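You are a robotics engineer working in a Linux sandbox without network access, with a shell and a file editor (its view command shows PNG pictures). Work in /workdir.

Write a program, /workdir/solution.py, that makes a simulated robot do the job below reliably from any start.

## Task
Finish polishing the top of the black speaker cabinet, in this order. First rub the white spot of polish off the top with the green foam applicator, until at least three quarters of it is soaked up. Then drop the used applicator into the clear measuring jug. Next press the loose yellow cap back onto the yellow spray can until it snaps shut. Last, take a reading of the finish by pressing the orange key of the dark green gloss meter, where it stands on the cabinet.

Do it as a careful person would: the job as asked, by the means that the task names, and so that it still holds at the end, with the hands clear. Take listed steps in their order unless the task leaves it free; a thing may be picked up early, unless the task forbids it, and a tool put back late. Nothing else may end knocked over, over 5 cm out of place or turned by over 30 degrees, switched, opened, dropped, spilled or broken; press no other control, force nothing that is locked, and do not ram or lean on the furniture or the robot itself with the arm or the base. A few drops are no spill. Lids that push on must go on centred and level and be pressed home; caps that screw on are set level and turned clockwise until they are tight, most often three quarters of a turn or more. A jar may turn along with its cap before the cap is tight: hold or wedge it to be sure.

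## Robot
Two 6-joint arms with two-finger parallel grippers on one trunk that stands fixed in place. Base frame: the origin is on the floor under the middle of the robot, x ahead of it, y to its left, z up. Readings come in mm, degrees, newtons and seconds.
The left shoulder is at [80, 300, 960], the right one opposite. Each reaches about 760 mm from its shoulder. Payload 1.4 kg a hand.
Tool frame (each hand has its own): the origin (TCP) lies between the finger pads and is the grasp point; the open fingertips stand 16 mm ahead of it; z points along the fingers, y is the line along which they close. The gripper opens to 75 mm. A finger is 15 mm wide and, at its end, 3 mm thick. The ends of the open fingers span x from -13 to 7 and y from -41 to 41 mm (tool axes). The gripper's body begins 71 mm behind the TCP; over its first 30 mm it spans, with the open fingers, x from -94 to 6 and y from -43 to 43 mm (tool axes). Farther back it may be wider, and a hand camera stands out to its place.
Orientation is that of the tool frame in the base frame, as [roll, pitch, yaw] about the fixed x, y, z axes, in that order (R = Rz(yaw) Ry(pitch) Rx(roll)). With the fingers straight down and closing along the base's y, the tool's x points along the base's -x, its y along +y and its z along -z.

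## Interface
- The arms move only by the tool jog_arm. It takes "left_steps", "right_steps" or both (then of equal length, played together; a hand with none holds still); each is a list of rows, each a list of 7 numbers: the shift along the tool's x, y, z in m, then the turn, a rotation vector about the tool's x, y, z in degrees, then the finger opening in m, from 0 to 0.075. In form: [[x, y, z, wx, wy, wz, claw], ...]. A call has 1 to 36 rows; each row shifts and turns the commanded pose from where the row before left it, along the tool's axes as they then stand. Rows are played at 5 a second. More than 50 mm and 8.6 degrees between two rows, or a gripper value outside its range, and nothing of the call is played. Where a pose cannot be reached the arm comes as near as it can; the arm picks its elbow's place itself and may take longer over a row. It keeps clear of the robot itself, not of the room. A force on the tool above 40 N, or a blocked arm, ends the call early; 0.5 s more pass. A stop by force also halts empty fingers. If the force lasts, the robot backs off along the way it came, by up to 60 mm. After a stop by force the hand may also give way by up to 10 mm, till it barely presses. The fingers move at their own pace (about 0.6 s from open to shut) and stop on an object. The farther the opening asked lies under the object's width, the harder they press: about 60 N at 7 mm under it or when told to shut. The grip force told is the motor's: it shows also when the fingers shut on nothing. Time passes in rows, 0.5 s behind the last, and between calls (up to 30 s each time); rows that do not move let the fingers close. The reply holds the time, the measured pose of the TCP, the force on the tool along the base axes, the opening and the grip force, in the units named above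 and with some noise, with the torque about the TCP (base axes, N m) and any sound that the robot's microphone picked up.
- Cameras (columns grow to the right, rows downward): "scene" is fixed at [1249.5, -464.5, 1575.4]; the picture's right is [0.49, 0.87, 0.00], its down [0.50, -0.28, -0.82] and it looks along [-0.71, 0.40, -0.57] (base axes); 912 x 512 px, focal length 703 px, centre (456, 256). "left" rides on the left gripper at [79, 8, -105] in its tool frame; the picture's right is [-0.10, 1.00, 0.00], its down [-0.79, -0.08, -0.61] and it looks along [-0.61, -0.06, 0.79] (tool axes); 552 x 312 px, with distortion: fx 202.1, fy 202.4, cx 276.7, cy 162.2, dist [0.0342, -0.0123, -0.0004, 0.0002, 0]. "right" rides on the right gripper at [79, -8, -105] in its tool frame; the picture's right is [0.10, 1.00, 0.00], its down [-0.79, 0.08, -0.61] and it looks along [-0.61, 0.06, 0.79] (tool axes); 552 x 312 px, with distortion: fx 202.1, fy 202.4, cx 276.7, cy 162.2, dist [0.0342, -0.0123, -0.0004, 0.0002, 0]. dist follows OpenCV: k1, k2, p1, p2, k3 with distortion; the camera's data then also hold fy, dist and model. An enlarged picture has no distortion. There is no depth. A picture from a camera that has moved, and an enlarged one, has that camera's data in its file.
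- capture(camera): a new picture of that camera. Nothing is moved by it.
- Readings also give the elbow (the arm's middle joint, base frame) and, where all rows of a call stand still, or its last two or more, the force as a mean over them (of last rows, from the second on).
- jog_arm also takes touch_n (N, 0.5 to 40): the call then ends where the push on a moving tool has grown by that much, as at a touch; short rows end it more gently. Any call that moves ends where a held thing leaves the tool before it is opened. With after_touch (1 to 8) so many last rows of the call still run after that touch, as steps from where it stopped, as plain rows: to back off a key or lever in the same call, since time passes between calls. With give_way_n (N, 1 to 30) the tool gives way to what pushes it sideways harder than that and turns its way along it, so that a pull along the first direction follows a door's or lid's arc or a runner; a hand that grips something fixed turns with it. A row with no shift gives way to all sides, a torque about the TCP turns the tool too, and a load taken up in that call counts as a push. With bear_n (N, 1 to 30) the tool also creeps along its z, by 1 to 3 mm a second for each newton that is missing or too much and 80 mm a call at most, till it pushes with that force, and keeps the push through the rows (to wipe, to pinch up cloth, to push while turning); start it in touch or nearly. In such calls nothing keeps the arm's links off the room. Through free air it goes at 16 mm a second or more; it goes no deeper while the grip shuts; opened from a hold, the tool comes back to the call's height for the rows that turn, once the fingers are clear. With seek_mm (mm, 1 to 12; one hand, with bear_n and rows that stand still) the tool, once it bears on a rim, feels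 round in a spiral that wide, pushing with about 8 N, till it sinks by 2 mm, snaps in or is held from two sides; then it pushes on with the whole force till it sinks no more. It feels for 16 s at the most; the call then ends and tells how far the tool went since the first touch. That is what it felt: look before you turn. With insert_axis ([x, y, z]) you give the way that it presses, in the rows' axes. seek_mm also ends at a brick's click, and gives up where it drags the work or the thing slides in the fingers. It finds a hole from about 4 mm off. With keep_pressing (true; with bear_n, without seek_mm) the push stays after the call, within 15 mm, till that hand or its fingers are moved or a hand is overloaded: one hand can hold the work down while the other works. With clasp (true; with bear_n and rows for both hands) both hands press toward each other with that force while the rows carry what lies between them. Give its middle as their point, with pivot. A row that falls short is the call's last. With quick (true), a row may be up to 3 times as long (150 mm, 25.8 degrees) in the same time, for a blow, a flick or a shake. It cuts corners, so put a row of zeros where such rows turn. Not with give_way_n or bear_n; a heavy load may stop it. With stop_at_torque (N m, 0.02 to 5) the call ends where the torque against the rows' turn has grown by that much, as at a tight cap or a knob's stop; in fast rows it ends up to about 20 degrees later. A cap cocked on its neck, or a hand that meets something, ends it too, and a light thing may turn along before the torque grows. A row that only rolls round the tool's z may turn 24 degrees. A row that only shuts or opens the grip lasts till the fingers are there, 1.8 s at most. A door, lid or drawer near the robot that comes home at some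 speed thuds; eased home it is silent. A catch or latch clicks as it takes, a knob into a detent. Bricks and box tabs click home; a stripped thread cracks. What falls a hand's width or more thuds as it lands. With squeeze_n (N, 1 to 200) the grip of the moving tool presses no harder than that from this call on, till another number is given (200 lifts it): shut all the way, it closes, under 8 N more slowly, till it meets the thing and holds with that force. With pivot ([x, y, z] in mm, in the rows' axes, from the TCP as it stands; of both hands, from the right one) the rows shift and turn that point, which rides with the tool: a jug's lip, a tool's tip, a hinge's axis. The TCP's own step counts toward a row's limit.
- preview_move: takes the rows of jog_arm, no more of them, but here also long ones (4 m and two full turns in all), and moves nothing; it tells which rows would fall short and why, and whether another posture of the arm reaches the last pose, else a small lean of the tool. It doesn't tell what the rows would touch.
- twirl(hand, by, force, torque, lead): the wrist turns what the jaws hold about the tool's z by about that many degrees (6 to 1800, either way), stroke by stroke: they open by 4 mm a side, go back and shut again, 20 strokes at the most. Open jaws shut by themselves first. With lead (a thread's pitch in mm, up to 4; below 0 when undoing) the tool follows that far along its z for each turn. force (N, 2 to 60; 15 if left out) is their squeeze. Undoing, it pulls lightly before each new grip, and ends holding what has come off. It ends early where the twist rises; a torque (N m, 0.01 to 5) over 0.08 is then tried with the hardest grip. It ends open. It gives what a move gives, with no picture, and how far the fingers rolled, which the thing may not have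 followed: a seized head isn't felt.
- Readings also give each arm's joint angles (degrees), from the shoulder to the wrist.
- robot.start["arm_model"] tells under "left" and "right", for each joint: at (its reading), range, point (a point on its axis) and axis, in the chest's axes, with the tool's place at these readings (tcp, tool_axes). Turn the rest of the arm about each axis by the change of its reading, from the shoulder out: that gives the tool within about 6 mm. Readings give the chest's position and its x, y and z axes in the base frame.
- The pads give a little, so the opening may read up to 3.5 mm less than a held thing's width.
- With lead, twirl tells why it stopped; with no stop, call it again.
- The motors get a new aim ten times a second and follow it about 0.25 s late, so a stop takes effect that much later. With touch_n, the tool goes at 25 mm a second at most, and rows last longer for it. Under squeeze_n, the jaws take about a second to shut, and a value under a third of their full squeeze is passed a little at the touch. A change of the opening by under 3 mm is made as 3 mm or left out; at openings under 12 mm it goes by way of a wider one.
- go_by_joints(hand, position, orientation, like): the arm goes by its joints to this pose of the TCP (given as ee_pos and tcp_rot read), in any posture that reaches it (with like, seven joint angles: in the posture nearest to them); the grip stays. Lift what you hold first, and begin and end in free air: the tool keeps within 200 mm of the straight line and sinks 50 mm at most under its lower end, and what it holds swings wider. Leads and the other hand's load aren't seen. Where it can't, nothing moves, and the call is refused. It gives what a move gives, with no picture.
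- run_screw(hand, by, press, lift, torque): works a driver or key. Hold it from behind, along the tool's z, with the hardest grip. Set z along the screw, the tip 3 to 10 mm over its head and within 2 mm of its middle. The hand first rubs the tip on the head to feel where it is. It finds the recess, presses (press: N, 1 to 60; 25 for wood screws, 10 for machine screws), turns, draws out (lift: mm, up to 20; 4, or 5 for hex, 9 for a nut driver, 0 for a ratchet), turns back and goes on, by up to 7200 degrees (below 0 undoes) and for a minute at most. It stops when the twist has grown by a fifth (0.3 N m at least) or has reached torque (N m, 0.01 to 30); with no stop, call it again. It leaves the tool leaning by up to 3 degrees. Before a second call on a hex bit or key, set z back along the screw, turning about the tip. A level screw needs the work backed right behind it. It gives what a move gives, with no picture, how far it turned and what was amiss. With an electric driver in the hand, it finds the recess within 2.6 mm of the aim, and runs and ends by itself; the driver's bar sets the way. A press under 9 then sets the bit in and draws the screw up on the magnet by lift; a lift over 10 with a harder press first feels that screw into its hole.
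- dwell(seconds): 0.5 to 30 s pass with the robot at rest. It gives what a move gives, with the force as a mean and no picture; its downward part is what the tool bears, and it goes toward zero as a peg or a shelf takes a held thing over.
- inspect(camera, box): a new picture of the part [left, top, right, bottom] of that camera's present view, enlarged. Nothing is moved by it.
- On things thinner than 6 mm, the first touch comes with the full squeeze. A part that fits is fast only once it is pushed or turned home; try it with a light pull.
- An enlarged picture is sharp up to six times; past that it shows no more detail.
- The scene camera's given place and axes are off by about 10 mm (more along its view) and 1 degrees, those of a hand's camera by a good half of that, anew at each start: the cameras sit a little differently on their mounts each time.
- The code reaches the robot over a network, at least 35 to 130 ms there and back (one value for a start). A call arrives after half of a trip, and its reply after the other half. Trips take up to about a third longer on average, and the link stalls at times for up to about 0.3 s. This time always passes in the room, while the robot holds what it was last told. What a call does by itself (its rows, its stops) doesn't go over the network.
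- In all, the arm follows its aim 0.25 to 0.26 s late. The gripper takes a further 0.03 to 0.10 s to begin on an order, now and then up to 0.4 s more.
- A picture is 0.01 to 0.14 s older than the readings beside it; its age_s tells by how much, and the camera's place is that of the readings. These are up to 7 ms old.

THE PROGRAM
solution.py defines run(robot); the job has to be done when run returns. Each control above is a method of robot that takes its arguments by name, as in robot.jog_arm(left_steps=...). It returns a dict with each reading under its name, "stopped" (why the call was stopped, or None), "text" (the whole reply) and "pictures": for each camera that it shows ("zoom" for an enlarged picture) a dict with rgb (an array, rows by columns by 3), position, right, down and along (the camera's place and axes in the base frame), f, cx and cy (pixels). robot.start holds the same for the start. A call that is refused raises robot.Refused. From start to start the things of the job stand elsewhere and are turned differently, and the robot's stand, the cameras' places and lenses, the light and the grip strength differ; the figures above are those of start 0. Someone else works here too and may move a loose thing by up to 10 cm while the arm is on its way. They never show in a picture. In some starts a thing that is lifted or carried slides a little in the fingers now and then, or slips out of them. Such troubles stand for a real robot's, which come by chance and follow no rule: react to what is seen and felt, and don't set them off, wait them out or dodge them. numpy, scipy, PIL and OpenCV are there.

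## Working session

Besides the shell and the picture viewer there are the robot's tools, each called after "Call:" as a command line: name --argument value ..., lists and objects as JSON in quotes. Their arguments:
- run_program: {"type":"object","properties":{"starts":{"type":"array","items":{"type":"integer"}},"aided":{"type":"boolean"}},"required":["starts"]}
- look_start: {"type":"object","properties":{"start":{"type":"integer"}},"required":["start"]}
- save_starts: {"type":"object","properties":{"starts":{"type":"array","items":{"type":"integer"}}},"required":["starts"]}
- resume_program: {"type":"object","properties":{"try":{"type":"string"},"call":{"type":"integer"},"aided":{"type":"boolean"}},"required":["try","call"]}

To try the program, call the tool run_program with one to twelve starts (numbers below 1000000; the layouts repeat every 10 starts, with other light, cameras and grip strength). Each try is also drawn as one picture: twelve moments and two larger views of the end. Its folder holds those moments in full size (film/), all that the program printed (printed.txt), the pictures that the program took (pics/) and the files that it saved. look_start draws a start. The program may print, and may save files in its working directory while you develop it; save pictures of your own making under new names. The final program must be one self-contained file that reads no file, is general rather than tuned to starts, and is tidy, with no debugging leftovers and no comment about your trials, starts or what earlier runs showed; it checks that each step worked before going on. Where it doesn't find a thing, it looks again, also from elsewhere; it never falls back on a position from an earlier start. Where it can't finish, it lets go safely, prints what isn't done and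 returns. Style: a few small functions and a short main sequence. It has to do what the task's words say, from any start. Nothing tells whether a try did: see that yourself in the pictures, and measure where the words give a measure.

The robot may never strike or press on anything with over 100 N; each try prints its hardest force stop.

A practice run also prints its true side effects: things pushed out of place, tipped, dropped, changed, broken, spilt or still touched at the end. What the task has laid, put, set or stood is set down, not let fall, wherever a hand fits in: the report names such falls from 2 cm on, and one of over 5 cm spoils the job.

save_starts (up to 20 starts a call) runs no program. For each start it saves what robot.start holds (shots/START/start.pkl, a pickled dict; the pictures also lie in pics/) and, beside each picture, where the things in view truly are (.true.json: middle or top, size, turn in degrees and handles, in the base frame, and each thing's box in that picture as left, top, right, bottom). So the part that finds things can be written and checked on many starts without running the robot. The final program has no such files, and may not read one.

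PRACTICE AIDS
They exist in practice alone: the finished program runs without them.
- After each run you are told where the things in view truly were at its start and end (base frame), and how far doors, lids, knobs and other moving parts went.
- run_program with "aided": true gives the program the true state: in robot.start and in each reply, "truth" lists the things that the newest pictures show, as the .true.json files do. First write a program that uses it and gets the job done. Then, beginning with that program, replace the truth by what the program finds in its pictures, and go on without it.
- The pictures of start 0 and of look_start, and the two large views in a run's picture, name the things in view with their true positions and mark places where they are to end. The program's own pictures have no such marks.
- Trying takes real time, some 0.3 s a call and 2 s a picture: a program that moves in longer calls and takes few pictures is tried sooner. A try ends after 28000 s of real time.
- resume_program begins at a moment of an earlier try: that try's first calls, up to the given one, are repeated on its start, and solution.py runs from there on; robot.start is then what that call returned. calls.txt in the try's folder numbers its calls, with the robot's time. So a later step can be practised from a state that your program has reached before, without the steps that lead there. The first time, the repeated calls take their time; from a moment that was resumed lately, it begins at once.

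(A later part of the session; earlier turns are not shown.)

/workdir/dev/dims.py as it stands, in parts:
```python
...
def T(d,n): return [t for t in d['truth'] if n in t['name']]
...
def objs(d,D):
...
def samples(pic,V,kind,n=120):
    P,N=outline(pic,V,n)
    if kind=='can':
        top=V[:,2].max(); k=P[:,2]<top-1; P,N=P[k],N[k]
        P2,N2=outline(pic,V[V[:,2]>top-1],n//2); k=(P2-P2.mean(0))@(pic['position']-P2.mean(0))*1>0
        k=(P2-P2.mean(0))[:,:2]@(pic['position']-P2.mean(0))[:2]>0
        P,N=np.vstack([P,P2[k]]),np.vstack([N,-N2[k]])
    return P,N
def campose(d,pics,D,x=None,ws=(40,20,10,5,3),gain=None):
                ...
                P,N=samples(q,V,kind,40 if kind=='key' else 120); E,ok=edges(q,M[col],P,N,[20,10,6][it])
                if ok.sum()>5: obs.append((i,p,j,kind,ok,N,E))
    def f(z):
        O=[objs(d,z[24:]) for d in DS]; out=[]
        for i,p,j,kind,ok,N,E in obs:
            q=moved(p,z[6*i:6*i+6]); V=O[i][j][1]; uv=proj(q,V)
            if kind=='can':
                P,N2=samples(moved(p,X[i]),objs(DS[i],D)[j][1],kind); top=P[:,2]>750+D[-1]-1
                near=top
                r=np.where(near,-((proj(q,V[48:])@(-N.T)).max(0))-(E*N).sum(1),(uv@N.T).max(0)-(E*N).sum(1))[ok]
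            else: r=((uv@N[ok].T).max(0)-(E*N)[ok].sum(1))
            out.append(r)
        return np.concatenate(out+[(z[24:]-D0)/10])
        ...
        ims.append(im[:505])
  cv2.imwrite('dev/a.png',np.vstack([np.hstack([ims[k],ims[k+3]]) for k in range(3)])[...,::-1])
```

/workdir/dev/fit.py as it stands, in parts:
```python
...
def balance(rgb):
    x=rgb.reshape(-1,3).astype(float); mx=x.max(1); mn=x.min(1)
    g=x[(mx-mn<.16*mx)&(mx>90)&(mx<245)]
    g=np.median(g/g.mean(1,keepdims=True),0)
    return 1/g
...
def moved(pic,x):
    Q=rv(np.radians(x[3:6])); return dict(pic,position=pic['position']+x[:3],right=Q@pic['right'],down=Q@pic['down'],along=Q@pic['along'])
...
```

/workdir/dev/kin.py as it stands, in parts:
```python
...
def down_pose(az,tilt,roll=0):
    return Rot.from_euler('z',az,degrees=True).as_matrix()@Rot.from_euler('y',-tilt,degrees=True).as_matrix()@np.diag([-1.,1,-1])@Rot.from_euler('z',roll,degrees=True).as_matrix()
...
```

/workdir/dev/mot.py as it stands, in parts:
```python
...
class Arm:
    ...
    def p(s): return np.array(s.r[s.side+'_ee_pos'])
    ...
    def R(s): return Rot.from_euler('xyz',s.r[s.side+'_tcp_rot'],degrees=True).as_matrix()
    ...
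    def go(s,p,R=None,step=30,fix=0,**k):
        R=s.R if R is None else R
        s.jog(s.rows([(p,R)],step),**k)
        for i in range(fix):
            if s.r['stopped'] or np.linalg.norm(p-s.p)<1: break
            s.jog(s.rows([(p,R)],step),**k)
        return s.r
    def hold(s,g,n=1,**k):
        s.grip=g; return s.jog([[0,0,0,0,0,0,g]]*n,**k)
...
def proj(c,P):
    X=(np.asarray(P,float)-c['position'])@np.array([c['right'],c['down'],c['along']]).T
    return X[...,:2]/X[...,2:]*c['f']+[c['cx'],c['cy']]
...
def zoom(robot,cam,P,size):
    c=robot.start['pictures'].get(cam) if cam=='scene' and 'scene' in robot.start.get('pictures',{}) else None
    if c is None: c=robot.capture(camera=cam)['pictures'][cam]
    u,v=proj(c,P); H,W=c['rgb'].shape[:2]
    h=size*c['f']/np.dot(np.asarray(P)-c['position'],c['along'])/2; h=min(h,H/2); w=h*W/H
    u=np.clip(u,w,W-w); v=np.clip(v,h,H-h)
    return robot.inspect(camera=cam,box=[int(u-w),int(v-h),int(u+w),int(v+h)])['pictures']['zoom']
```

View /workdir/dev/a.png

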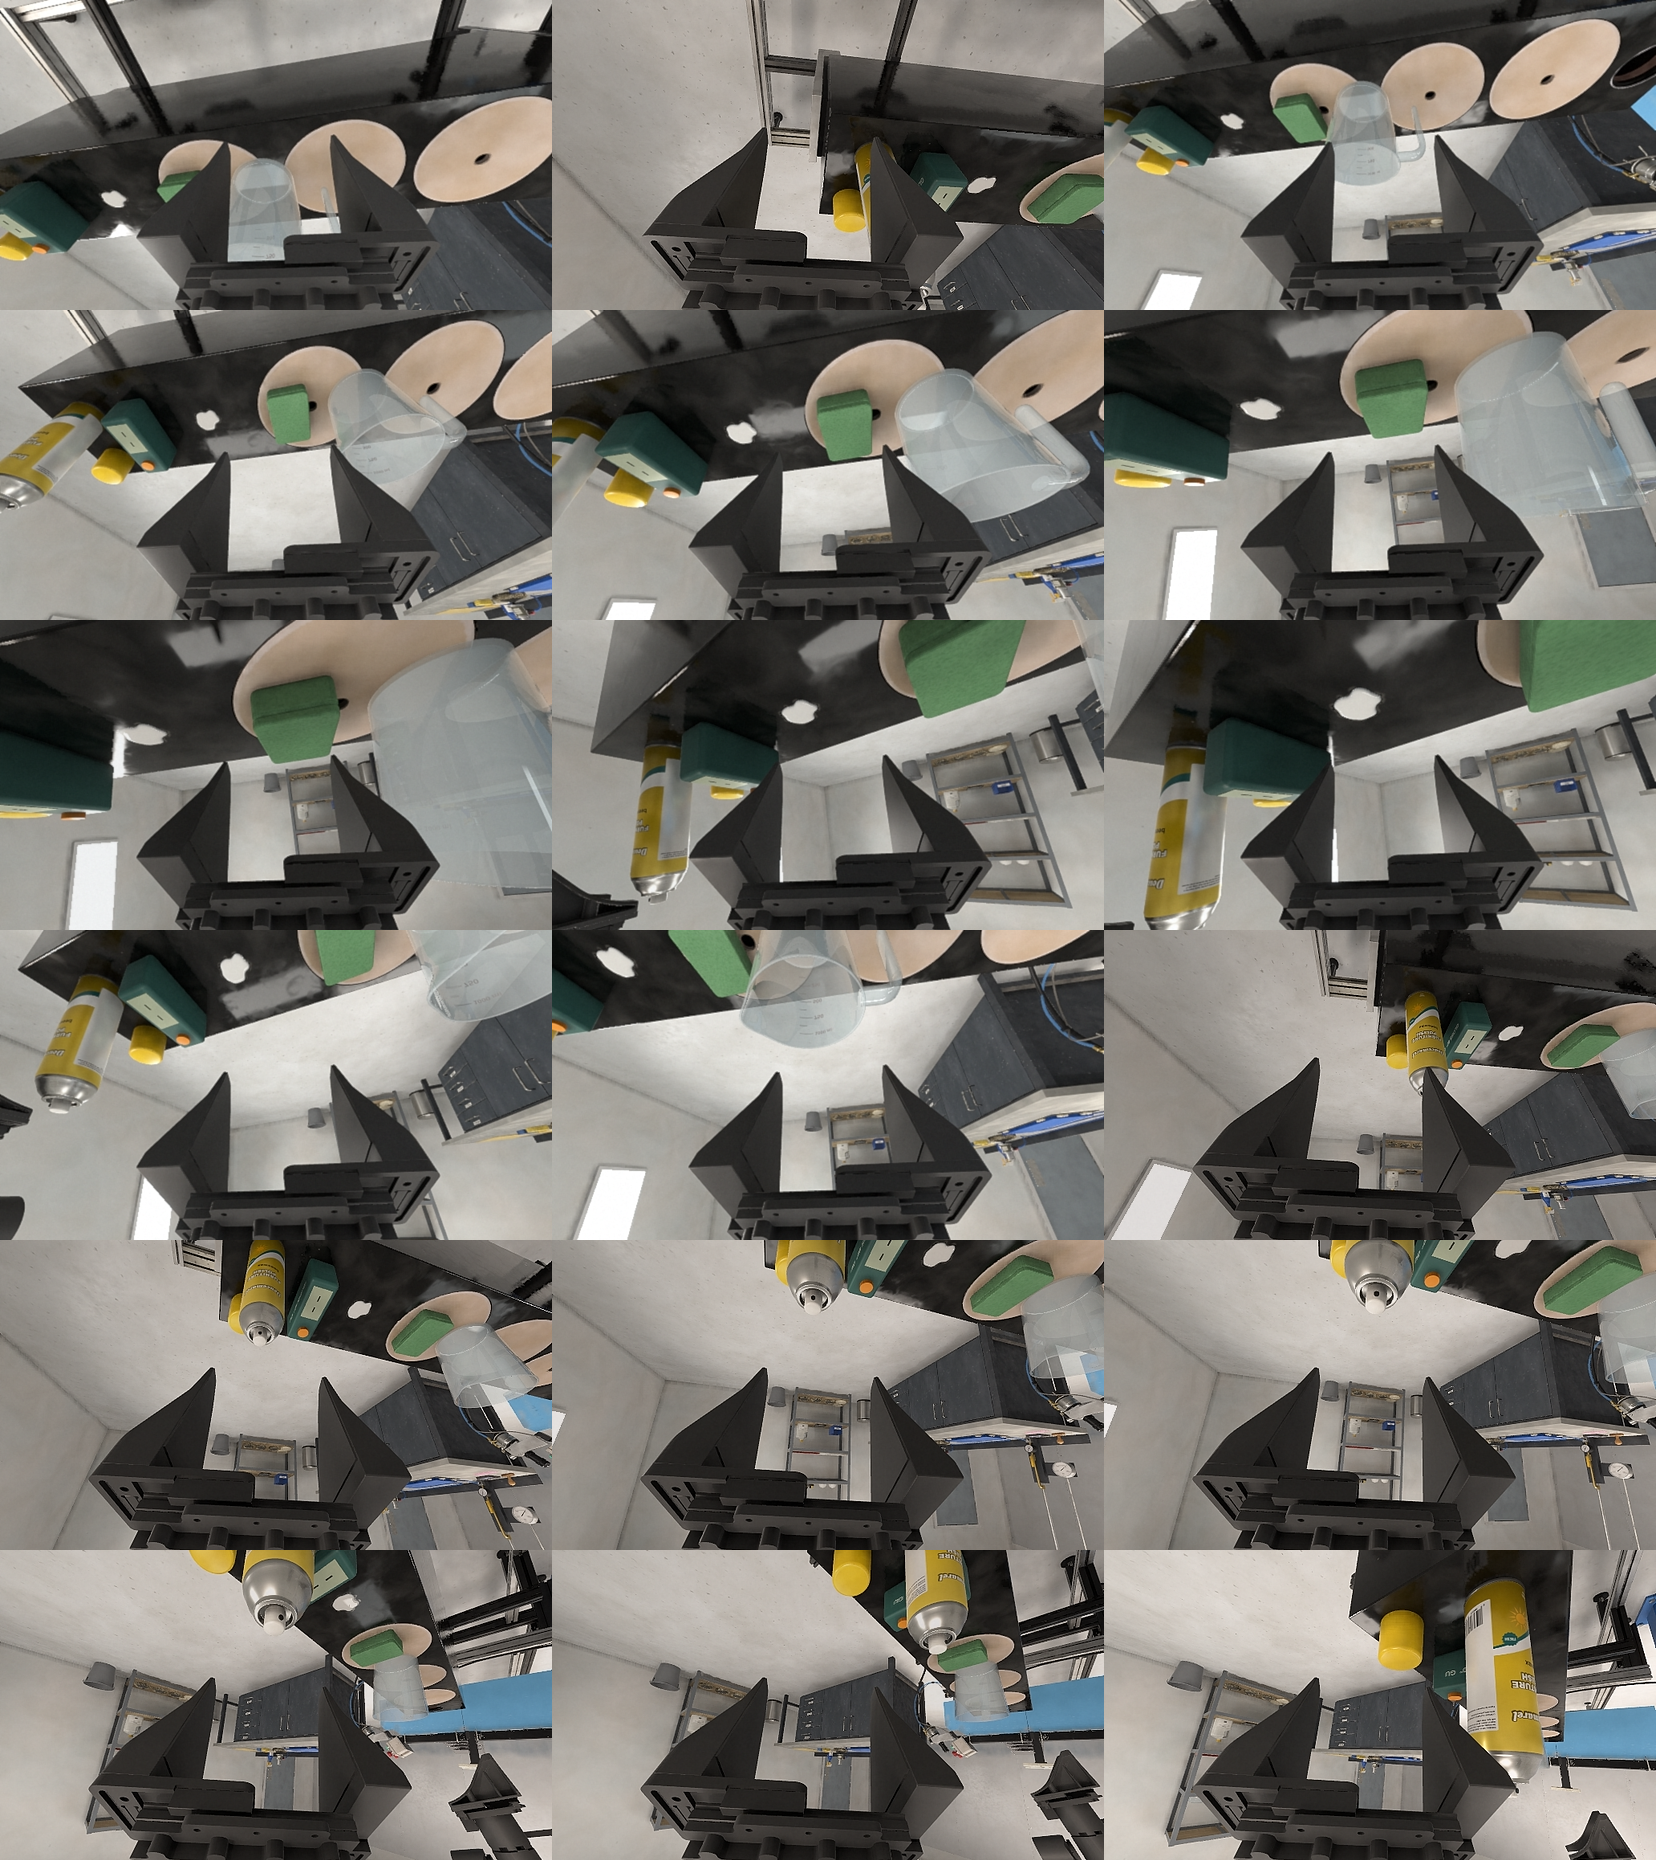

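```bash
cd /workdir && python3 - <<'E'
s=open('dev/dims.py').read()
s=s.replace("obs.append((i,p,j,kind,ok,N,E))","obs.append((i,p,j,kind,ok,N,E,P[:,2]>750+D[-1]-1))")
s=s.replace("for i,p,j,kind,ok,N,E in obs:","for i,p,j,kind,ok,N,E,near in obs:")
s=s.replace("""                P,N2=samples(moved(p,X[i]),objs(DS[i],D)[j][1],kind); top=P[:,2]>750+D[-1]-1
                near=top
""","")
s=s.replace("cv2.imwrite('dev/a.png',np.vstack([np.hstack([ims[k],ims[k+3]]) for k in range(3)])[...,::-1])","cv2.imwrite('dev/a.png',cv2.resize(np.vstack([np.hstack([ims[k],ims[k+3]]) for k in range(3)])[...,::-1],None,fx=.8,fy=.8,interpolation=cv2.INTER_AREA))")
open('dev/dims.py','w').write(s)
E
rm dev/a.png; time python3 dev/dims.py
```

```text
[ 9.16 -1.66  8.46 -0.6  -0.61  1.51] 0.9013187430516302
[ 1.38 -3.4  -2.18 -0.43 -0.01 -0.53] 0.6895833418090102
[ 6.65 23.21 10.63 -1.6   0.31  0.29] 1.2383403819178231
[ 2.88 12.18 -8.47 -0.97  0.66 -0.64] 0.973228334340764
[[16.59  0.46  8.47 -0.82 -0.2   1.49]
 [ 2.   -2.37  1.34 -0.58  0.07 -0.71]
 [ 7.55 12.78  6.59 -1.15  0.57 -0.12]
 [ 4.14 -0.42  0.53 -0.18  0.54 -0.98]]
{'capr0': 27.5, 'capr1': 27.7, 'caph': 51.1, 'capround': 0.9, 'foaml': 94.5, 'foamw': 64.2, 'foamh': 35.8, 'foamr': 5.2, 'ml': 121.2, 'mw': 46.7, 'mh': 65.2, 'mr': 8.5, 'keyr': 10.0, 'keyz0': 64.5, 'keyz1': 71.4, 'disc': 94.5, 'canr': 26.7, 'canz0': 4.1, 'canz1': 162.0} 0.6134054579973025
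[[17.23  1.05  8.59 -0.84 -0.18  1.52]
 [ 0.98 -1.93  2.24 -0.61 -0.03 -0.67]
 [ 7.09 10.9   6.48 -1.06  0.55 -0.2 ]
 [ 0.99 -0.78  1.22 -0.16  0.34 -0.95]]
{'capr0': 27.6, 'capr1': 28.2, 'caph': 52.3, 'capround': 3.6, 'foaml': 94.8, 'foamw': 64.9, 'foamh': 36.0, 'foamr': 5.6, 'ml': 121.1, 'mw': 47.0, 'mh': 65.1, 'mr': 8.3, 'keyr': 10.0, 'keyz0': 64.6, 'keyz1': 71.5, 'disc': 94.5, 'canr': 27.1, 'canz0': 4.5, 'canz1': 162.4} 0.5548448674521183
[[17.27  1.01  8.76 -0.84 -0.2   1.53]
 [ 0.64 -1.86  2.67 -0.61 -0.07 -0.65]
 [ 6.47 10.75  6.9  -1.05  0.5  -0.2 ]
 [ 0.02 -1.37  1.64 -0.12  0.27 -0.95]]
{'capr0': 27.8, 'capr1': 28.1, 'caph': 51.8, 'capround': 2.8, 'foaml': 94.8, 'foamw': 65.0, 'foamh': 36.0, 'foamr': 5.6, 'ml': 121.1, 'mw': 47.1, 'mh': 64.8, 'mr': 8.3, 'keyr': 10.0, 'keyz0': 64.5, 'keyz1': 71.4, 'disc': 94.6, 'canr': 27.2, 'canz0': 4.4, 'canz1': 162.4} 0.5414158611962421
real	0m23.647s
user	0m27.192s
sys	0m0.228s
```

View /workdir/dev/a.png

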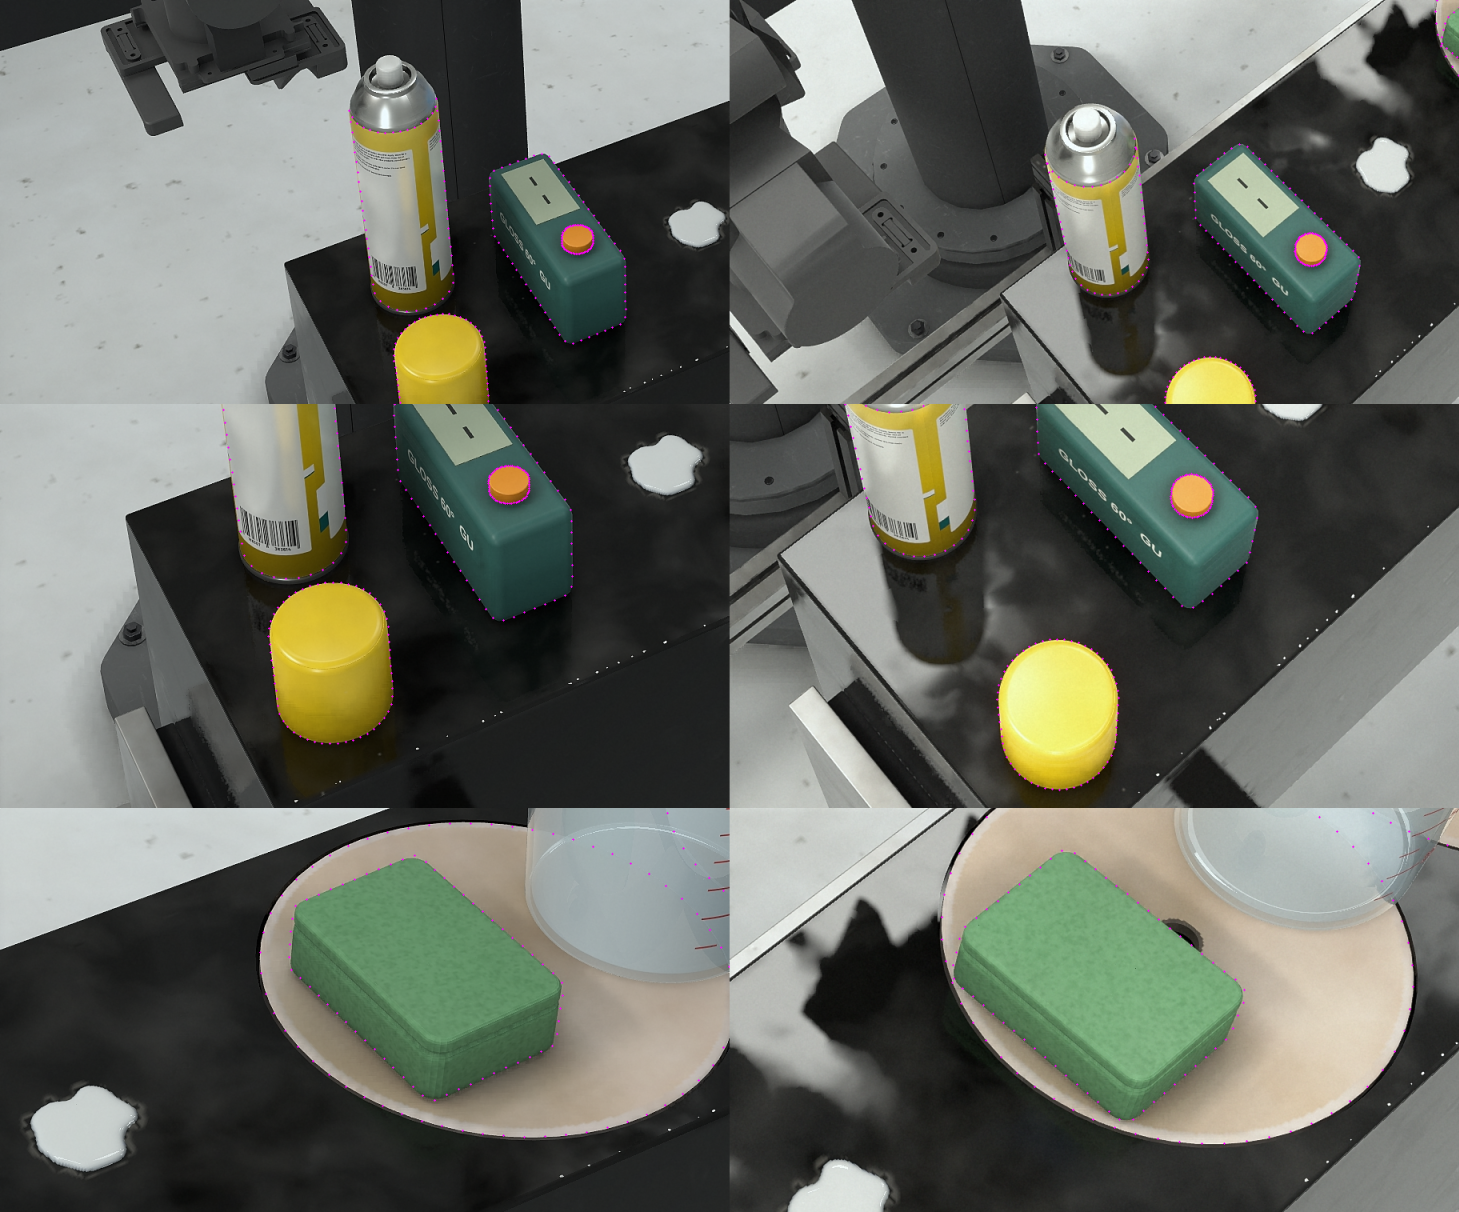

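```bash
cd /workdir && cat > dev/hand.py <<'E'
from dims import *
X,D=pickle.load(open('dev/dims.pkl','rb'))
D[[0,1,2,6,10,13,14]]=28.2,28.2,52,33,63,62.5,69.5
res={}
for s in (0,1,2,4):
    d=pickle.load(open(f'runs/003_start{s}/data.pkl','rb')); print('start',s)
    G={l['side']:balance(l['pic']['rgb']) for l in d['log'][:2]}
    ims=[]; last={}
    for i,l in enumerate(d['log']):
        h=l['side']; p=l['pic']; best=None
        for x0 in [np.zeros(6)]+([last[h]] if h in last else []):
            x,obs,r=campose(d,[p],D,x0,ws=(25,15,8,4,3) if not x0.any() else (10,5,3),gain=G[h])
            sc=(abs(r)<1).sum()
            if best is None or sc>best[0]: best=(sc,x,r)
        sc,x,r=best; last[h]=x
        tcp=np.array(l['r'][h+'_ee_pos']); R=Rot.from_euler('xyz',l['r'][h+'_tcp_rot'],degrees=True).as_matrix()
        t2=p['position']+x[:3]+rv(np.radians(x[3:]))@(tcp-p['position'])
        res[s,i]=x
        print(i,h[0],'q',np.array(l['r'][h+'_joint angles'])[[0,1,3,4,5,6]].round().astype(int),'tcp err',(t2-tcp).round(1),'rot',x[3:].round(1),'in tool',(R.T@x[3:]).round(1),sc,len(r))
pickle.dump(res,open('dev/hand.pkl','wb'))
E
time python3 dev/hand.py
```

```text
start 0
0 l q [ 0 27 93 60 90  0] tcp err [-3.9 -0.3  7.3] rot [ 0.   0.8 -2.7] in tool [-0.   0.8  2.7] 326 428
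1 r q [ 0 27 93 60 90  0] tcp err [ 5.7  3.  10.6] rot [ 0.8 -0.8  0.6] in tool [-0.8 -0.8 -0.6] 268 347
2 l q [ 0  6 97 57 90  0] tcp err [-3.5  2.1  6.6] rot [ 0.5  1.8 -2.7] in tool [0.4 1.8 2.7] 422 606
3 l q [25 37 53 80 94 25] tcp err [-5.1  1.6  7.6] rot [ 1.   0.8 -2.5] in tool [-0.5  0.8  2.6] 474 631
4 l q [26 32 82 48 98 25] tcp err [-6.8  2.5  5.5] rot [ 1.4  0.8 -2.2] in tool [-0.6  0.8  2.6] 296 424
5 l q [ 29  25 109  10 108  23] tcp err [-7.6  4.   0.6] rot [ 2.1  0.4 -2.3] in tool [-0.1  0.4  3.1] 210 321
6 l q [ 27  33 106   4 107  21] tcp err [-8.2  1.3  0.6] rot [ 2.3 -0.5 -2.3] in tool [-0.2 -0.5  3.2] 178 268
7 l q [33 33 99  9 96  7] tcp err [-6.3  6.7  0.4] rot [ 2.4 -0.  -2. ] in tool [-0.4  1.   3. ] 201 247
8 l q [34 45 86  9 95  7] tcp err [-4.   8.5  0.8] rot [ 2.3  0.5 -2.6] in tool [0.3 1.4 3.2] 136 175
9 l q [ 33  36  58  58 100  19] tcp err [-9.7  1.2  3. ] rot [ 1.8  0.2 -2.4] in tool [-0.4  0.6  2.9] 313 398
10 l q [ 4 22 76 53 93  4] tcp err [-9.6  2.2  1.5] rot [ 1.   0.7 -2.4] in tool [0.3 0.7 2.6] 142 190
11 r q [ 0  2 98 60 90  0] tcp err [-0.7  3.8  9. ] rot [ 0.6 -1.9  0.6] in tool [-0.8 -1.9 -0.4] 405 470
12 r q [12 19 67 73 90  2] tcp err [-1.   4.2  7.5] rot [ 1.  -1.7  0.8] in tool [-0.9 -1.8 -0.5] 480 580
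13 r q [12 11 86 49 91  2] tcp err [-4.3  6.5  9.5] rot [ 0.5 -1.6  1. ] in tool [-0.7 -1.7 -0.7] 305 360
14 r q [11 14 86 43 91  0] tcp err [-4.6  6.3 10.4] rot [ 0.4 -1.6  0.9] in tool [-0.6 -1.7 -0.6] 264 309
15 r q [  6  19  82  49  72 -29] tcp err [-6.7  3.6 11. ] rot [ 0.7 -2.3  0.6] in tool [ 0.5 -2.2 -1.1] 349 420
16 r q [ -9  34  54  68  65 -43] tcp err [-5.9  2.   9.7] rot [ 0.6 -2.3  0.4] in tool [ 0.6 -2.2 -0.9] 427 506
17 r q [ -9  38  78  41  62 -49] tcp err [-6.2  2.  10. ] rot [ 0.6 -2.3  0.1] in tool [ 0.9 -2.1 -0.7] 303 398
start 1
0 l q [ 0 27 93 60 90  0] tcp err [-8.   4.6 14.7] rot [ 2.2 -1.7  2.1] in tool [-2.2 -1.7 -2.1] 313 457
1 r q [ 0 27 93 60 90  0] tcp err [ 0.3 -1.4 11.8] rot [-2.2 -2.2  2.3] in tool [ 2.2 -2.2 -2.3] 162 181
2 l q [ 0  6 98 57 90  0] tcp err [-15.4   5.   13. ] rot [ 1.  -1.7  3. ] in tool [-2.  -1.7 -2.5] 436 607
3 l q [14 27 70 73 92 14] tcp err [-11.9   3.3  16.1] rot [ 1.  -1.9  2.8] in tool [-1.5 -1.9 -2.6] 460 621
4 l q [15 24 95 43 95 14] tcp err [-12.8   3.   15.3] rot [ 0.5 -1.7  3.2] in tool [-1.5 -1.7 -2.9] 299 471
5 l q [ 16  17 121   3 101  13] tcp err [-17.4   3.   11.9] rot [-1.  -1.9  3. ] in tool [-1.1 -1.9 -2.9] 215 341
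6 l q [ 16  26 118  -3 100  12] tcp err [-18.7  -0.6  12.3] rot [-0.7 -2.2  3.3] in tool [-1.6 -2.2 -3. ] 168 282
7 l q [ 23  24 113   4  89  -2] tcp err [-14.4   8.1  11.5] rot [-0.8 -1.2  3.1] in tool [-1.8 -1.4 -2.5] 227 311
8 l q [ 24  35 102   2  89  -1] tcp err [-15.7   8.7  11.7] rot [-1.  -1.8  3. ] in tool [-1.9 -2.1 -2.4] 170 214
9 l q [22 22 80 49 96 11] tcp err [-16.2   3.2  13.6] rot [-0.5 -1.8  2.8] in tool [-1.2 -1.9 -2.6] 284 397
10 l q [-10  22  74  53  86  -7] tcp err [-17.3   9.1   7.7] rot [ 0.1 -1.6  2.7] in tool [-1.5 -1.6 -2.3] 95 125
11 r q [ 0  2 98 60 90  0] tcp err [-4.3 -1.3 14.9] rot [-2.8 -2.5  1.6] in tool [ 2.1 -2.5 -2.5] 320 362
12 r q [28 22 64 75 96 17] tcp err [-3.9  0.6 15.1] rot [-1.5 -3.4  1.7] in tool [ 1.4 -3.1 -2.4] 471 608
13 r q [ 28  12  84  51 101  16] tcp err [-7.4  1.4 16.2] rot [-1.8 -3.2  1.3] in tool [ 1.2 -2.8 -2.3] 322 429
14 r q [ 27  15  85  44 100  13] tcp err [-7.8  2.  15.9] rot [-1.8 -3.3  1.2] in tool [ 1.2 -3.  -2.4] 264 339
15 r q [ 22  17  86  44  80 -14] tcp err [-3.2 -1.5 16.3] rot [-2.  -3.8  0.8] in tool [ 2.8 -1.7 -2.9] 339 436
16 r q [  4  31  59  61  70 -31] tcp err [-2.1 -2.7 14.1] rot [-2.9 -3.   0.9] in tool [ 2.9 -0.5 -3.1] 452 523
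17 r q [  4  35  84  33  68 -36] tcp err [-2.1 -2.5 14.6] rot [-3.1 -3.   0.9] in tool [ 3.   0.1 -3.2] 346 421
start 2
0 l q [ 0 27 93 60 91  0] tcp err [1.6 3.6 4.1] rot [ 1.4  2.3 -2.2] in tool [-1.4  2.3  2.3] 251 421
1 r q [ 0 27 93 60 90  0] tcp err [ 7.7  1.7 -6.8] rot [-1.7  3.2  2.5] in tool [ 1.7  3.3 -2.5] 266 331
2 l q [ 0  6 97 58 90  0] tcp err [-0.3  7.2 -0.5] rot [ 1.6  1.9 -1.8] in tool [-0.9  1.9  2.2] 368 588
3 l q [26 34 58 78 94 26] tcp err [-0.3  6.7  1.1] rot [ 2.7  1.  -1.5] in tool [-2.4  1.   2. ] 399 611
4 l q [28 30 86 47 99 26] tcp err [-1.5  8.1 -0.7] rot [ 2.9  1.2 -1.3] in tool [-2.3  1.2  2.2] 274 445
5 l q [ 30  24 112   9 109  24] tcp err [-1.8  8.9 -5.6] rot [ 3.4 -0.2 -0.7] in tool [-2.1 -0.2  2.7] 193 314
6 l q [ 28  31 109   4 108  22] tcp err [-3.4  5.3 -2.7] rot [ 4.   0.7 -0.2] in tool [-2.9  0.7  2.7] 154 271
7 l q [ 34  30 102   7  96   8] tcp err [ 1.4  9.8 -5.8] rot [ 3.3 -0.4 -0.6] in tool [-2.   1.   2.5] 175 248
8 l q [35 44 88  9 96  8] tcp err [ 2.7 10.5 -5.8] rot [ 3.4 -0.3 -1.2] in tool [-1.7  1.2  3. ] 107 153
9 l q [ 34  34  64  56 101  20] tcp err [-3.3  4.3 -3.9] rot [ 3.4 -0.2 -1.1] in tool [-2.5  0.5  2.6] 250 401
10 l q [ 5 21 77 52 93  5] tcp err [-13.9   7.5  -8.2] rot [ 1.8 -1.1 -1. ] in tool [-1.1 -1.2  1.8] 123 167
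11 r q [ 0  2 97 60 90  0] tcp err [  9.5  -0.2 -11. ] rot [-2.2  2.8  2.4] in tool [ 1.2  2.8 -3. ] 379 453
12 r q [13 14 74 71 91  4] tcp err [  8.7  -1.1 -10.7] rot [-3.   2.3  2.2] in tool [ 1.7  2.8 -3. ] 427 564
13 r q [13  6 91 49 92  3] tcp err [ 10.1   1.6 -10.6] rot [-3.4  2.5  1.9] in tool [ 1.4  3.  -3.2] 349 441
14 r q [12 10 92 41 92  1] tcp err [ 10.2   2.5 -10.1] rot [-3.6  2.4  1.7] in tool [ 1.5  3.  -3.2] 265 371
15 r q [  7  14  88  47  72 -27] tcp err [ 6.5  8.3 -8.7] rot [-3.5  1.7  1.7] in tool [ 0.4  3.5 -2.3] 295 415
16 r q [ -9  34  52  68  65 -43] tcp err [ 7.3 12.3 -8.8] rot [-2.3  2.2  1.9] in tool [-0.8  3.1 -1.8] 354 488
17 r q [ -9  37  80  40  62 -49] tcp err [ 6.7 12.3 -8.5] rot [-2.1  2.3  1.5] in tool [-1.   3.1 -1.2] 309 411
start 4
0 l q [ 0 27 93 60 90  0] tcp err [7.5 1.3 2.6] rot [ 0.4  3.3 -1.5] in tool [-0.4  3.4  1.5] 298 412
1 r q [ 0 27 93 60 90  0] tcp err [-1.6 -5.1  0. ] rot [0.7 4.2 1.1] in tool [-0.8  4.2 -1.1] 185 243
2 l q [ 0  6 98 57 90  0] tcp err [11.1  3.3  2.9] rot [ 0.6  4.3 -1.4] in tool [-0.1  4.3  1.5] 394 617
3 l q [21 31 63 76 94 21] tcp err [7.8 3.7 0.5] rot [ 1.5  2.8 -1.2] in tool [-1.3  2.8  1.5] 412 612
4 l q [22 27 90 46 97 21] tcp err [ 5.8  4.6 -0.3] rot [ 1.8  2.9 -1. ] in tool [-1.4  2.9  1.6] 274 448
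5 l q [ 24  21 116   6 105  19] tcp err [ 3.3  5.  -3.2] rot [ 2.2  1.6 -0.6] in tool [-1.4  1.6  1.9] 186 310
6 l q [ 23  29 113   0 105  18] tcp err [ 4.2  2.  -3.4] rot [ 2.4  1.1 -0.6] in tool [-1.4  1.1  2. ] 159 252
7 l q [ 29  28 106   6  93   3] tcp err [ 4.9  4.3 -4.9] rot [ 2.7  1.4 -0.5] in tool [-1.1  2.4  1.6] 180 238
8 l q [30 39 95  5 93  4] tcp err [ 8.7  7.  -4.6] rot [ 2.5  2.8 -1.8] in tool [0.4 3.6 2. ] 133 167
9 l q [29 28 73 52 98 15] tcp err [ 2.8  0.7 -3. ] rot [ 2.4  1.9 -0.8] in tool [-1.4  2.3  1.7] 302 411
10 l q [-2 20 76 52 89 -1] tcp err [-5.   6.8 -5.6] rot [ 0.1  0.8 -0.8] in tool [0.3 0.8 0.8] 109 145
11 r q [ 0  2 98 60 90  0] tcp err [-0.1 -3.6 -7.9] rot [0.3 4.5 1.6] in tool [-0.8  4.5 -1.4] 356 421
12 r q [19 24 61 74 93  9] tcp err [ -0.4 -11.7  -8.1] rot [-1.4  4.4  1.4] in tool [ 0.1  4.5 -1.5] 393 526
13 r q [19 15 81 51 95  8] tcp err [ -0.  -10.3 -11.7] rot [-1.9  4.3  1.5] in tool [ 0.1  4.6 -1.9] 334 426
14 r q [18 18 81 45 95  6] tcp err [ -0.4  -8.7 -10.9] rot [-2.   4.4  1.4] in tool [ 0.1  4.7 -1.9] 300 383
15 r q [ 14  22  78  48  75 -22] tcp err [ 1.2 -7.3 -9.2] rot [-2.1  3.4  1.2] in tool [-1.1  3.9 -0.6] 348 458
16 r q [ -2  31  58  63  68 -37] tcp err [ 2.3 -1.8 -9.3] rot [-0.5  3.5  1. ] in tool [-2.2  3.   0.2] 392 505
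17 r q [ -3  35  83  37  65 -42] tcp err [ 2.4 -3.  -6.6] rot [-0.6  3.6  0.8] in tool [-2.2  2.9  0.6] 259 324
real	0m18.067s
user	0m17.890s
sys	0m0.665s
```

```bash
cd /workdir && cat > solution.py <<'E'
import sys; sys.path.insert(0,'/workdir/dev')
from mot import *
def run(robot):
    S=robot.start; log=[]
    r=Arm(robot,'right')
    r.go([360,-300,1000],down_pose(0,25))
    P=np.array([370,-100,960.]); d=S['pictures']['scene']['position']-(P+[0,0,60])
    az=np.degrees(np.arctan2(d[1],d[0])); el=np.degrees(np.arcsin(d[2]/np.linalg.norm(d)))
    r.go(P+[0,0,40],down_pose(az,el))
    for roll in (0,90,-80):
        r.go(P,down_pose(az,el,roll),fix=1)
        for g in (.075,0):
            r.hold(g)
            log.append(dict(p=r.p,R=r.R,z=zoom(robot,'scene',r.p-r.R[:,2]*90,280),h=robot.inspect(camera='right',box=[70,100,470,312])['pictures']['zoom']))
    pickle.dump(log,open('data.pkl','wb'))
E
```

```text
(no output)
```

Call:
run_program --starts '[2]'

```text
start 2: the program ran to its end; ended at 25 s after 26 calls; force stops 0; side effects: none; picture: runs/004_start2/film.png
truly, at the start (base frame, mm): green foam applicator middle [533.0, 127.0, 767.0]; measuring jug middle [540.0, 265.0, 823.0], turned 90.0 degrees; furniture polish can middle [476.0, -214.0, 847.0], turned -1.0 degrees; orange meter key middle [573.0, -130.0, 816.0], slid to -0.0 (shut 0.0, open 3.0); masking disc middle [543.0, 378.0, 747.0], turned 127.0 degrees; lid middle [600.0, -240.0, 776.0], turned 90.0 degrees; masking disc middle [542.0, 171.0, 747.0], turned 90.0 degrees; gloss meter middle [540.0, -130.0, 781.0], turned 90.0 degrees; masked speaker cabinet middle [542.0, 255.0, 584.0], turned 90.0 degrees; masking disc middle [543.0, 584.0, 747.0], turned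 164.0 degrees
truly, at the end (base frame, mm): green foam applicator middle [533.0, 127.0, 767.0]; measuring jug middle [540.0, 265.0, 823.0], turned 90.0 degrees; furniture polish can middle [476.0, -214.0, 847.0], turned -1.0 degrees; orange meter key middle [573.0, -130.0, 816.0], slid to -0.0 (shut 0.0, open 3.0); masking disc middle [543.0, 378.0, 747.0], turned 127.0 degrees; masking disc middle [542.0, 171.0, 747.0], turned 90.0 degrees; gloss meter middle [540.0, -130.0, 781.0], turned 90.0 degrees; lid middle [600.0, -240.0, 776.0], turned 90.0 degrees; masked speaker cabinet middle [542.0, 255.0, 584.0], turned 90.0 degrees; masking disc middle [543.0, 584.0, 747.0], turned 164.0 degrees
truly, parts that move: orange meter key slides from 0 (shut) to 3 (open) mm: -0 at the start, -0 to -0 on the way, -0 at the end
```

```bash
cd /workdir && cat > dev/grip.py <<'E'
from fit import *
import glob
L=pickle.load(open(sorted(glob.glob('runs/*_start2/data.pkl'))[-1],'rb'))
X,D=pickle.load(open('dev/dims.pkl','rb'))
ims=[]
for i in (0,1,2,4):
    l=L[i]; p=moved(l['z'],X[2]); im=np.clip(255*(p['rgb']/255.)**.55,0,255).astype(np.uint8).copy()
    t=l['p']+[9,0,-9]; R=rv(np.radians([-3,2.5,2]))@l['R']
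    ax=1 if i<2 else 0
    for a in range(-120,121,20):
        for z in range(-220,21,20):
            q=np.zeros(3); q[ax]=a; q[2]=z
            u,v=proj(p,t+R@q); cv2.circle(im,(int(u),int(v)),2 if a and z%100 else 3,(255,0,0) if a>=0 else (0,0,255),-1)
    ims.append(im[:505,130:780])
cv2.imwrite('dev/a.png',np.vstack([np.hstack(ims[:2]),np.hstack(ims[2:])])[...,::-1])
E
python3 dev/grip.py
```

```text
(no output)
```

View /workdir/dev/a.png

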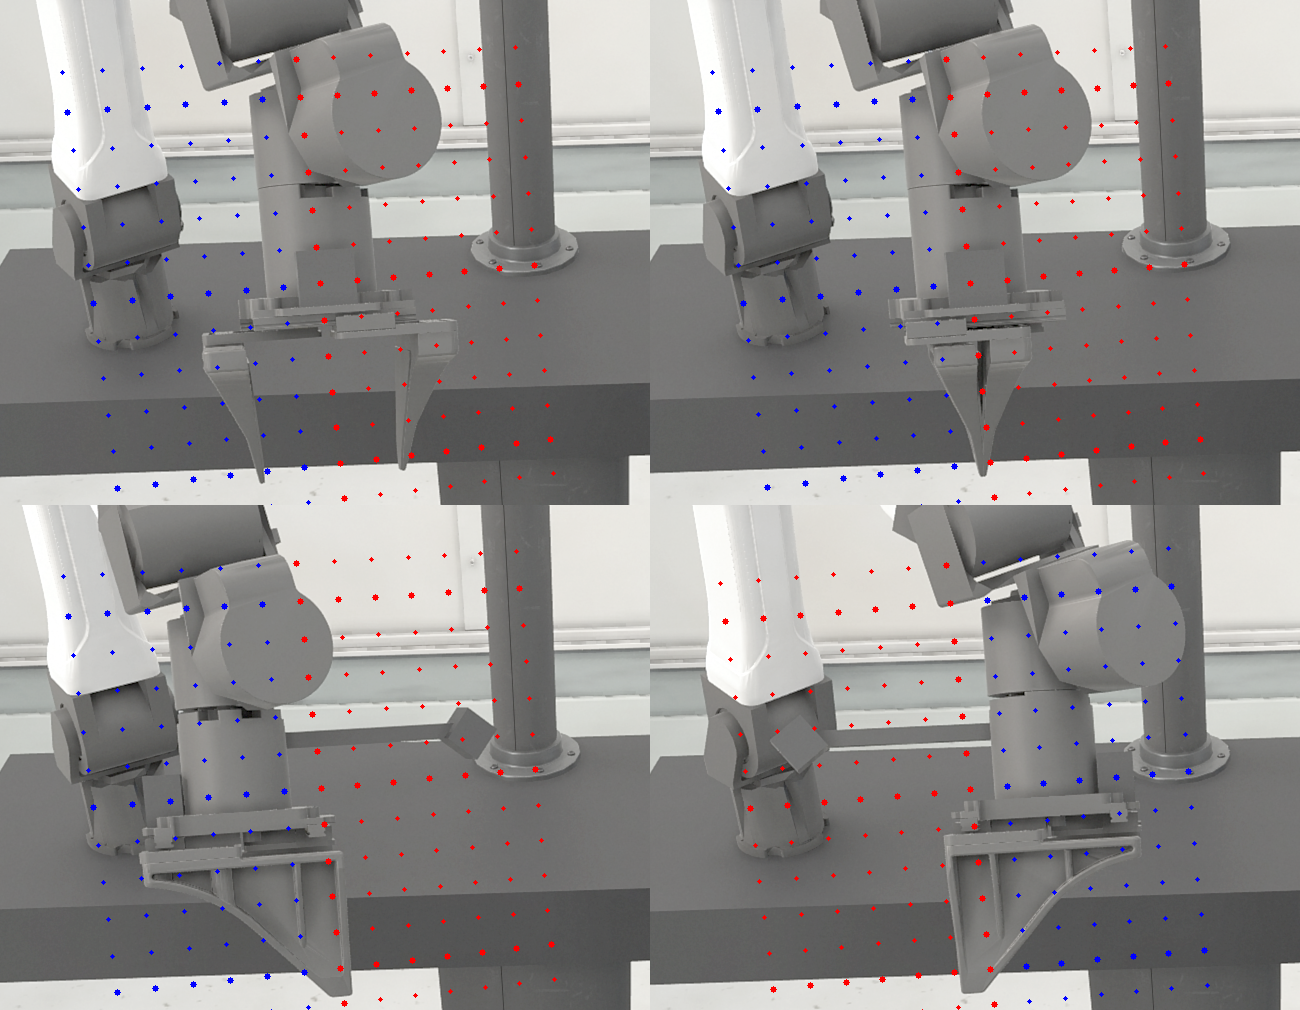

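```bash
cd /workdir && cat > dev/joff.py <<'E'
from fit import *
np.set_printoptions(precision=1,suppress=True,linewidth=200)
res=pickle.load(open('dev/hand.pkl','rb'))
for s in (0,1,2,4):
    d=pickle.load(open(f'runs/003_start{s}/data.pkl','rb'))
    for h in ('left','right'):
        K=Kin(d['model'][h]); L=[(l,res[s,i]) for i,l in enumerate(d['log']) if l['side']==h and i not in (8,10)]
        def f(z,raw=False):
            out=[]
            for l,x in L:
                q=np.array(l['r'][h+'_joint angles'])[[0,1,3,4,5,6]]
                p0,R0=K.fk(q)[:2]; p1,R1=K.fk(q+z[:6])[:2]
                tcp=np.array(l['r'][h+'_ee_pos']); c=l['pic']['position']
                t2=c+x[:3]+rv(np.radians(x[3:]))@(tcp-c)
                Q=R1@rv(np.radians(z[9:]))@R0.T
                out.append(np.r_[(p1-p0+R1@z[6:9])-(t2-tcp),np.degrees(Rot.from_matrix(Q@rv(np.radians(x[3:])).T).as_rotvec())])
            out=np.array(out)
            if raw: return out
            return np.r_[(out/[1,1,1,.3,.3,.3]).ravel(),z/np.r_[[2]*6,[3.5]*3,[.4]*3]]
        z=least_squares(f,np.zeros(12),loss='soft_l1').x
        r=f(z,True); print(s,h,z,'rms',np.sqrt((r**2).mean(0)),'max',abs(r).max(0))
E
python3 dev/joff.py
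```

```text
0 left [ 0.1  0.9 -0.9  1.2  0.2 -2.5  2.3 -0.1 -8.4  0.1 -0.3  0.1] rms [1.2 1.5 0.9 0.2 0.5 0.2] max [2.5 2.4 2.  0.4 1.2 0.3]
0 right [-0.4 -0.8  0.7 -1.1 -1.  -0.8 -1.   6.9 -7.3  0.3 -0.5 -0.1] rms [1.3 2.  1.3 0.1 0.4 0.2] max [3.3 3.9 2.3 0.2 1.  0.5]
1 left [  1.   -1.6   1.5  -1.3   2.2   3.3   7.8   6.6 -14.2  -0.1  -0.   -0.1] rms [0.9 1.3 0.8 0.1 0.2 0.2] max [1.4 2.6 2.2 0.3 0.3 0.4]
1 right [  1.3  -1.3   0.5  -1.7   2.8  -1.4   3.7   0.4 -10.   -0.1   0.1  -0. ] rms [1.1 0.6 1.2 0.2 0.1 0.3] max [1.7 1.1 2.4 0.5 0.3 0.4]
2 left [ 0.1  2.2 -1.9  1.9  1.6 -1.9  0.3  1.6 -6.3 -0.1 -0.4  0. ] rms [1.4 2.  1.7 0.3 0.5 0.2] max [2.6 3.4 3.  0.5 1.  0.4]
2 right [  0.7   1.2  -0.6   1.9   1.4  -2.1 -12.1   0.2   8.4   0.3   0.5  -0.1] rms [1.2 1.3 2.3 0.2 0.2 0.2] max [2.4 2.4 4.9 0.5 0.4 0.5]
4 left [-0.4  3.1 -2.9  2.4  0.4 -1.6 -5.8 -0.8 -7.   0.   0.2  0.1] rms [2.  1.6 1.  0.2 0.9 0.1] max [4.5 2.3 1.5 0.3 1.5 0.3]
4 right [-0.5  1.7 -1.   2.9 -0.9 -1.7 -5.1 -5.9  0.9  0.3  0.9 -0. ] rms [1.5 2.1 2.4 0.2 0.2 0.2] max [2.7 3.5 4.9 0.5 0.3 0.4]
```

```bash
cd /workdir && cat > solution.py <<'E'
import sys; sys.path.insert(0,'/workdir/dev')
from mot import *
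def run(robot):
    S=robot.start; log=[]
    for h,y in (('left',250),('right',-300)):
        a=Arm(robot,h)
        a.go([330,y,1010],down_pose(0,28)); a.hold(.075)
        log.append(dict(side=h,p=a.p,R=a.R,w=a.r[h+'_gripper_width'],h=robot.inspect(camera=h,box=[184,95,368,199])['pictures']['zoom'],full=robot.inspect(camera=h,box=[0,0,552,312])['pictures']['zoom']))
    pickle.dump(log,open('data.pkl','wb'))
E
```

```text
(no output)
```

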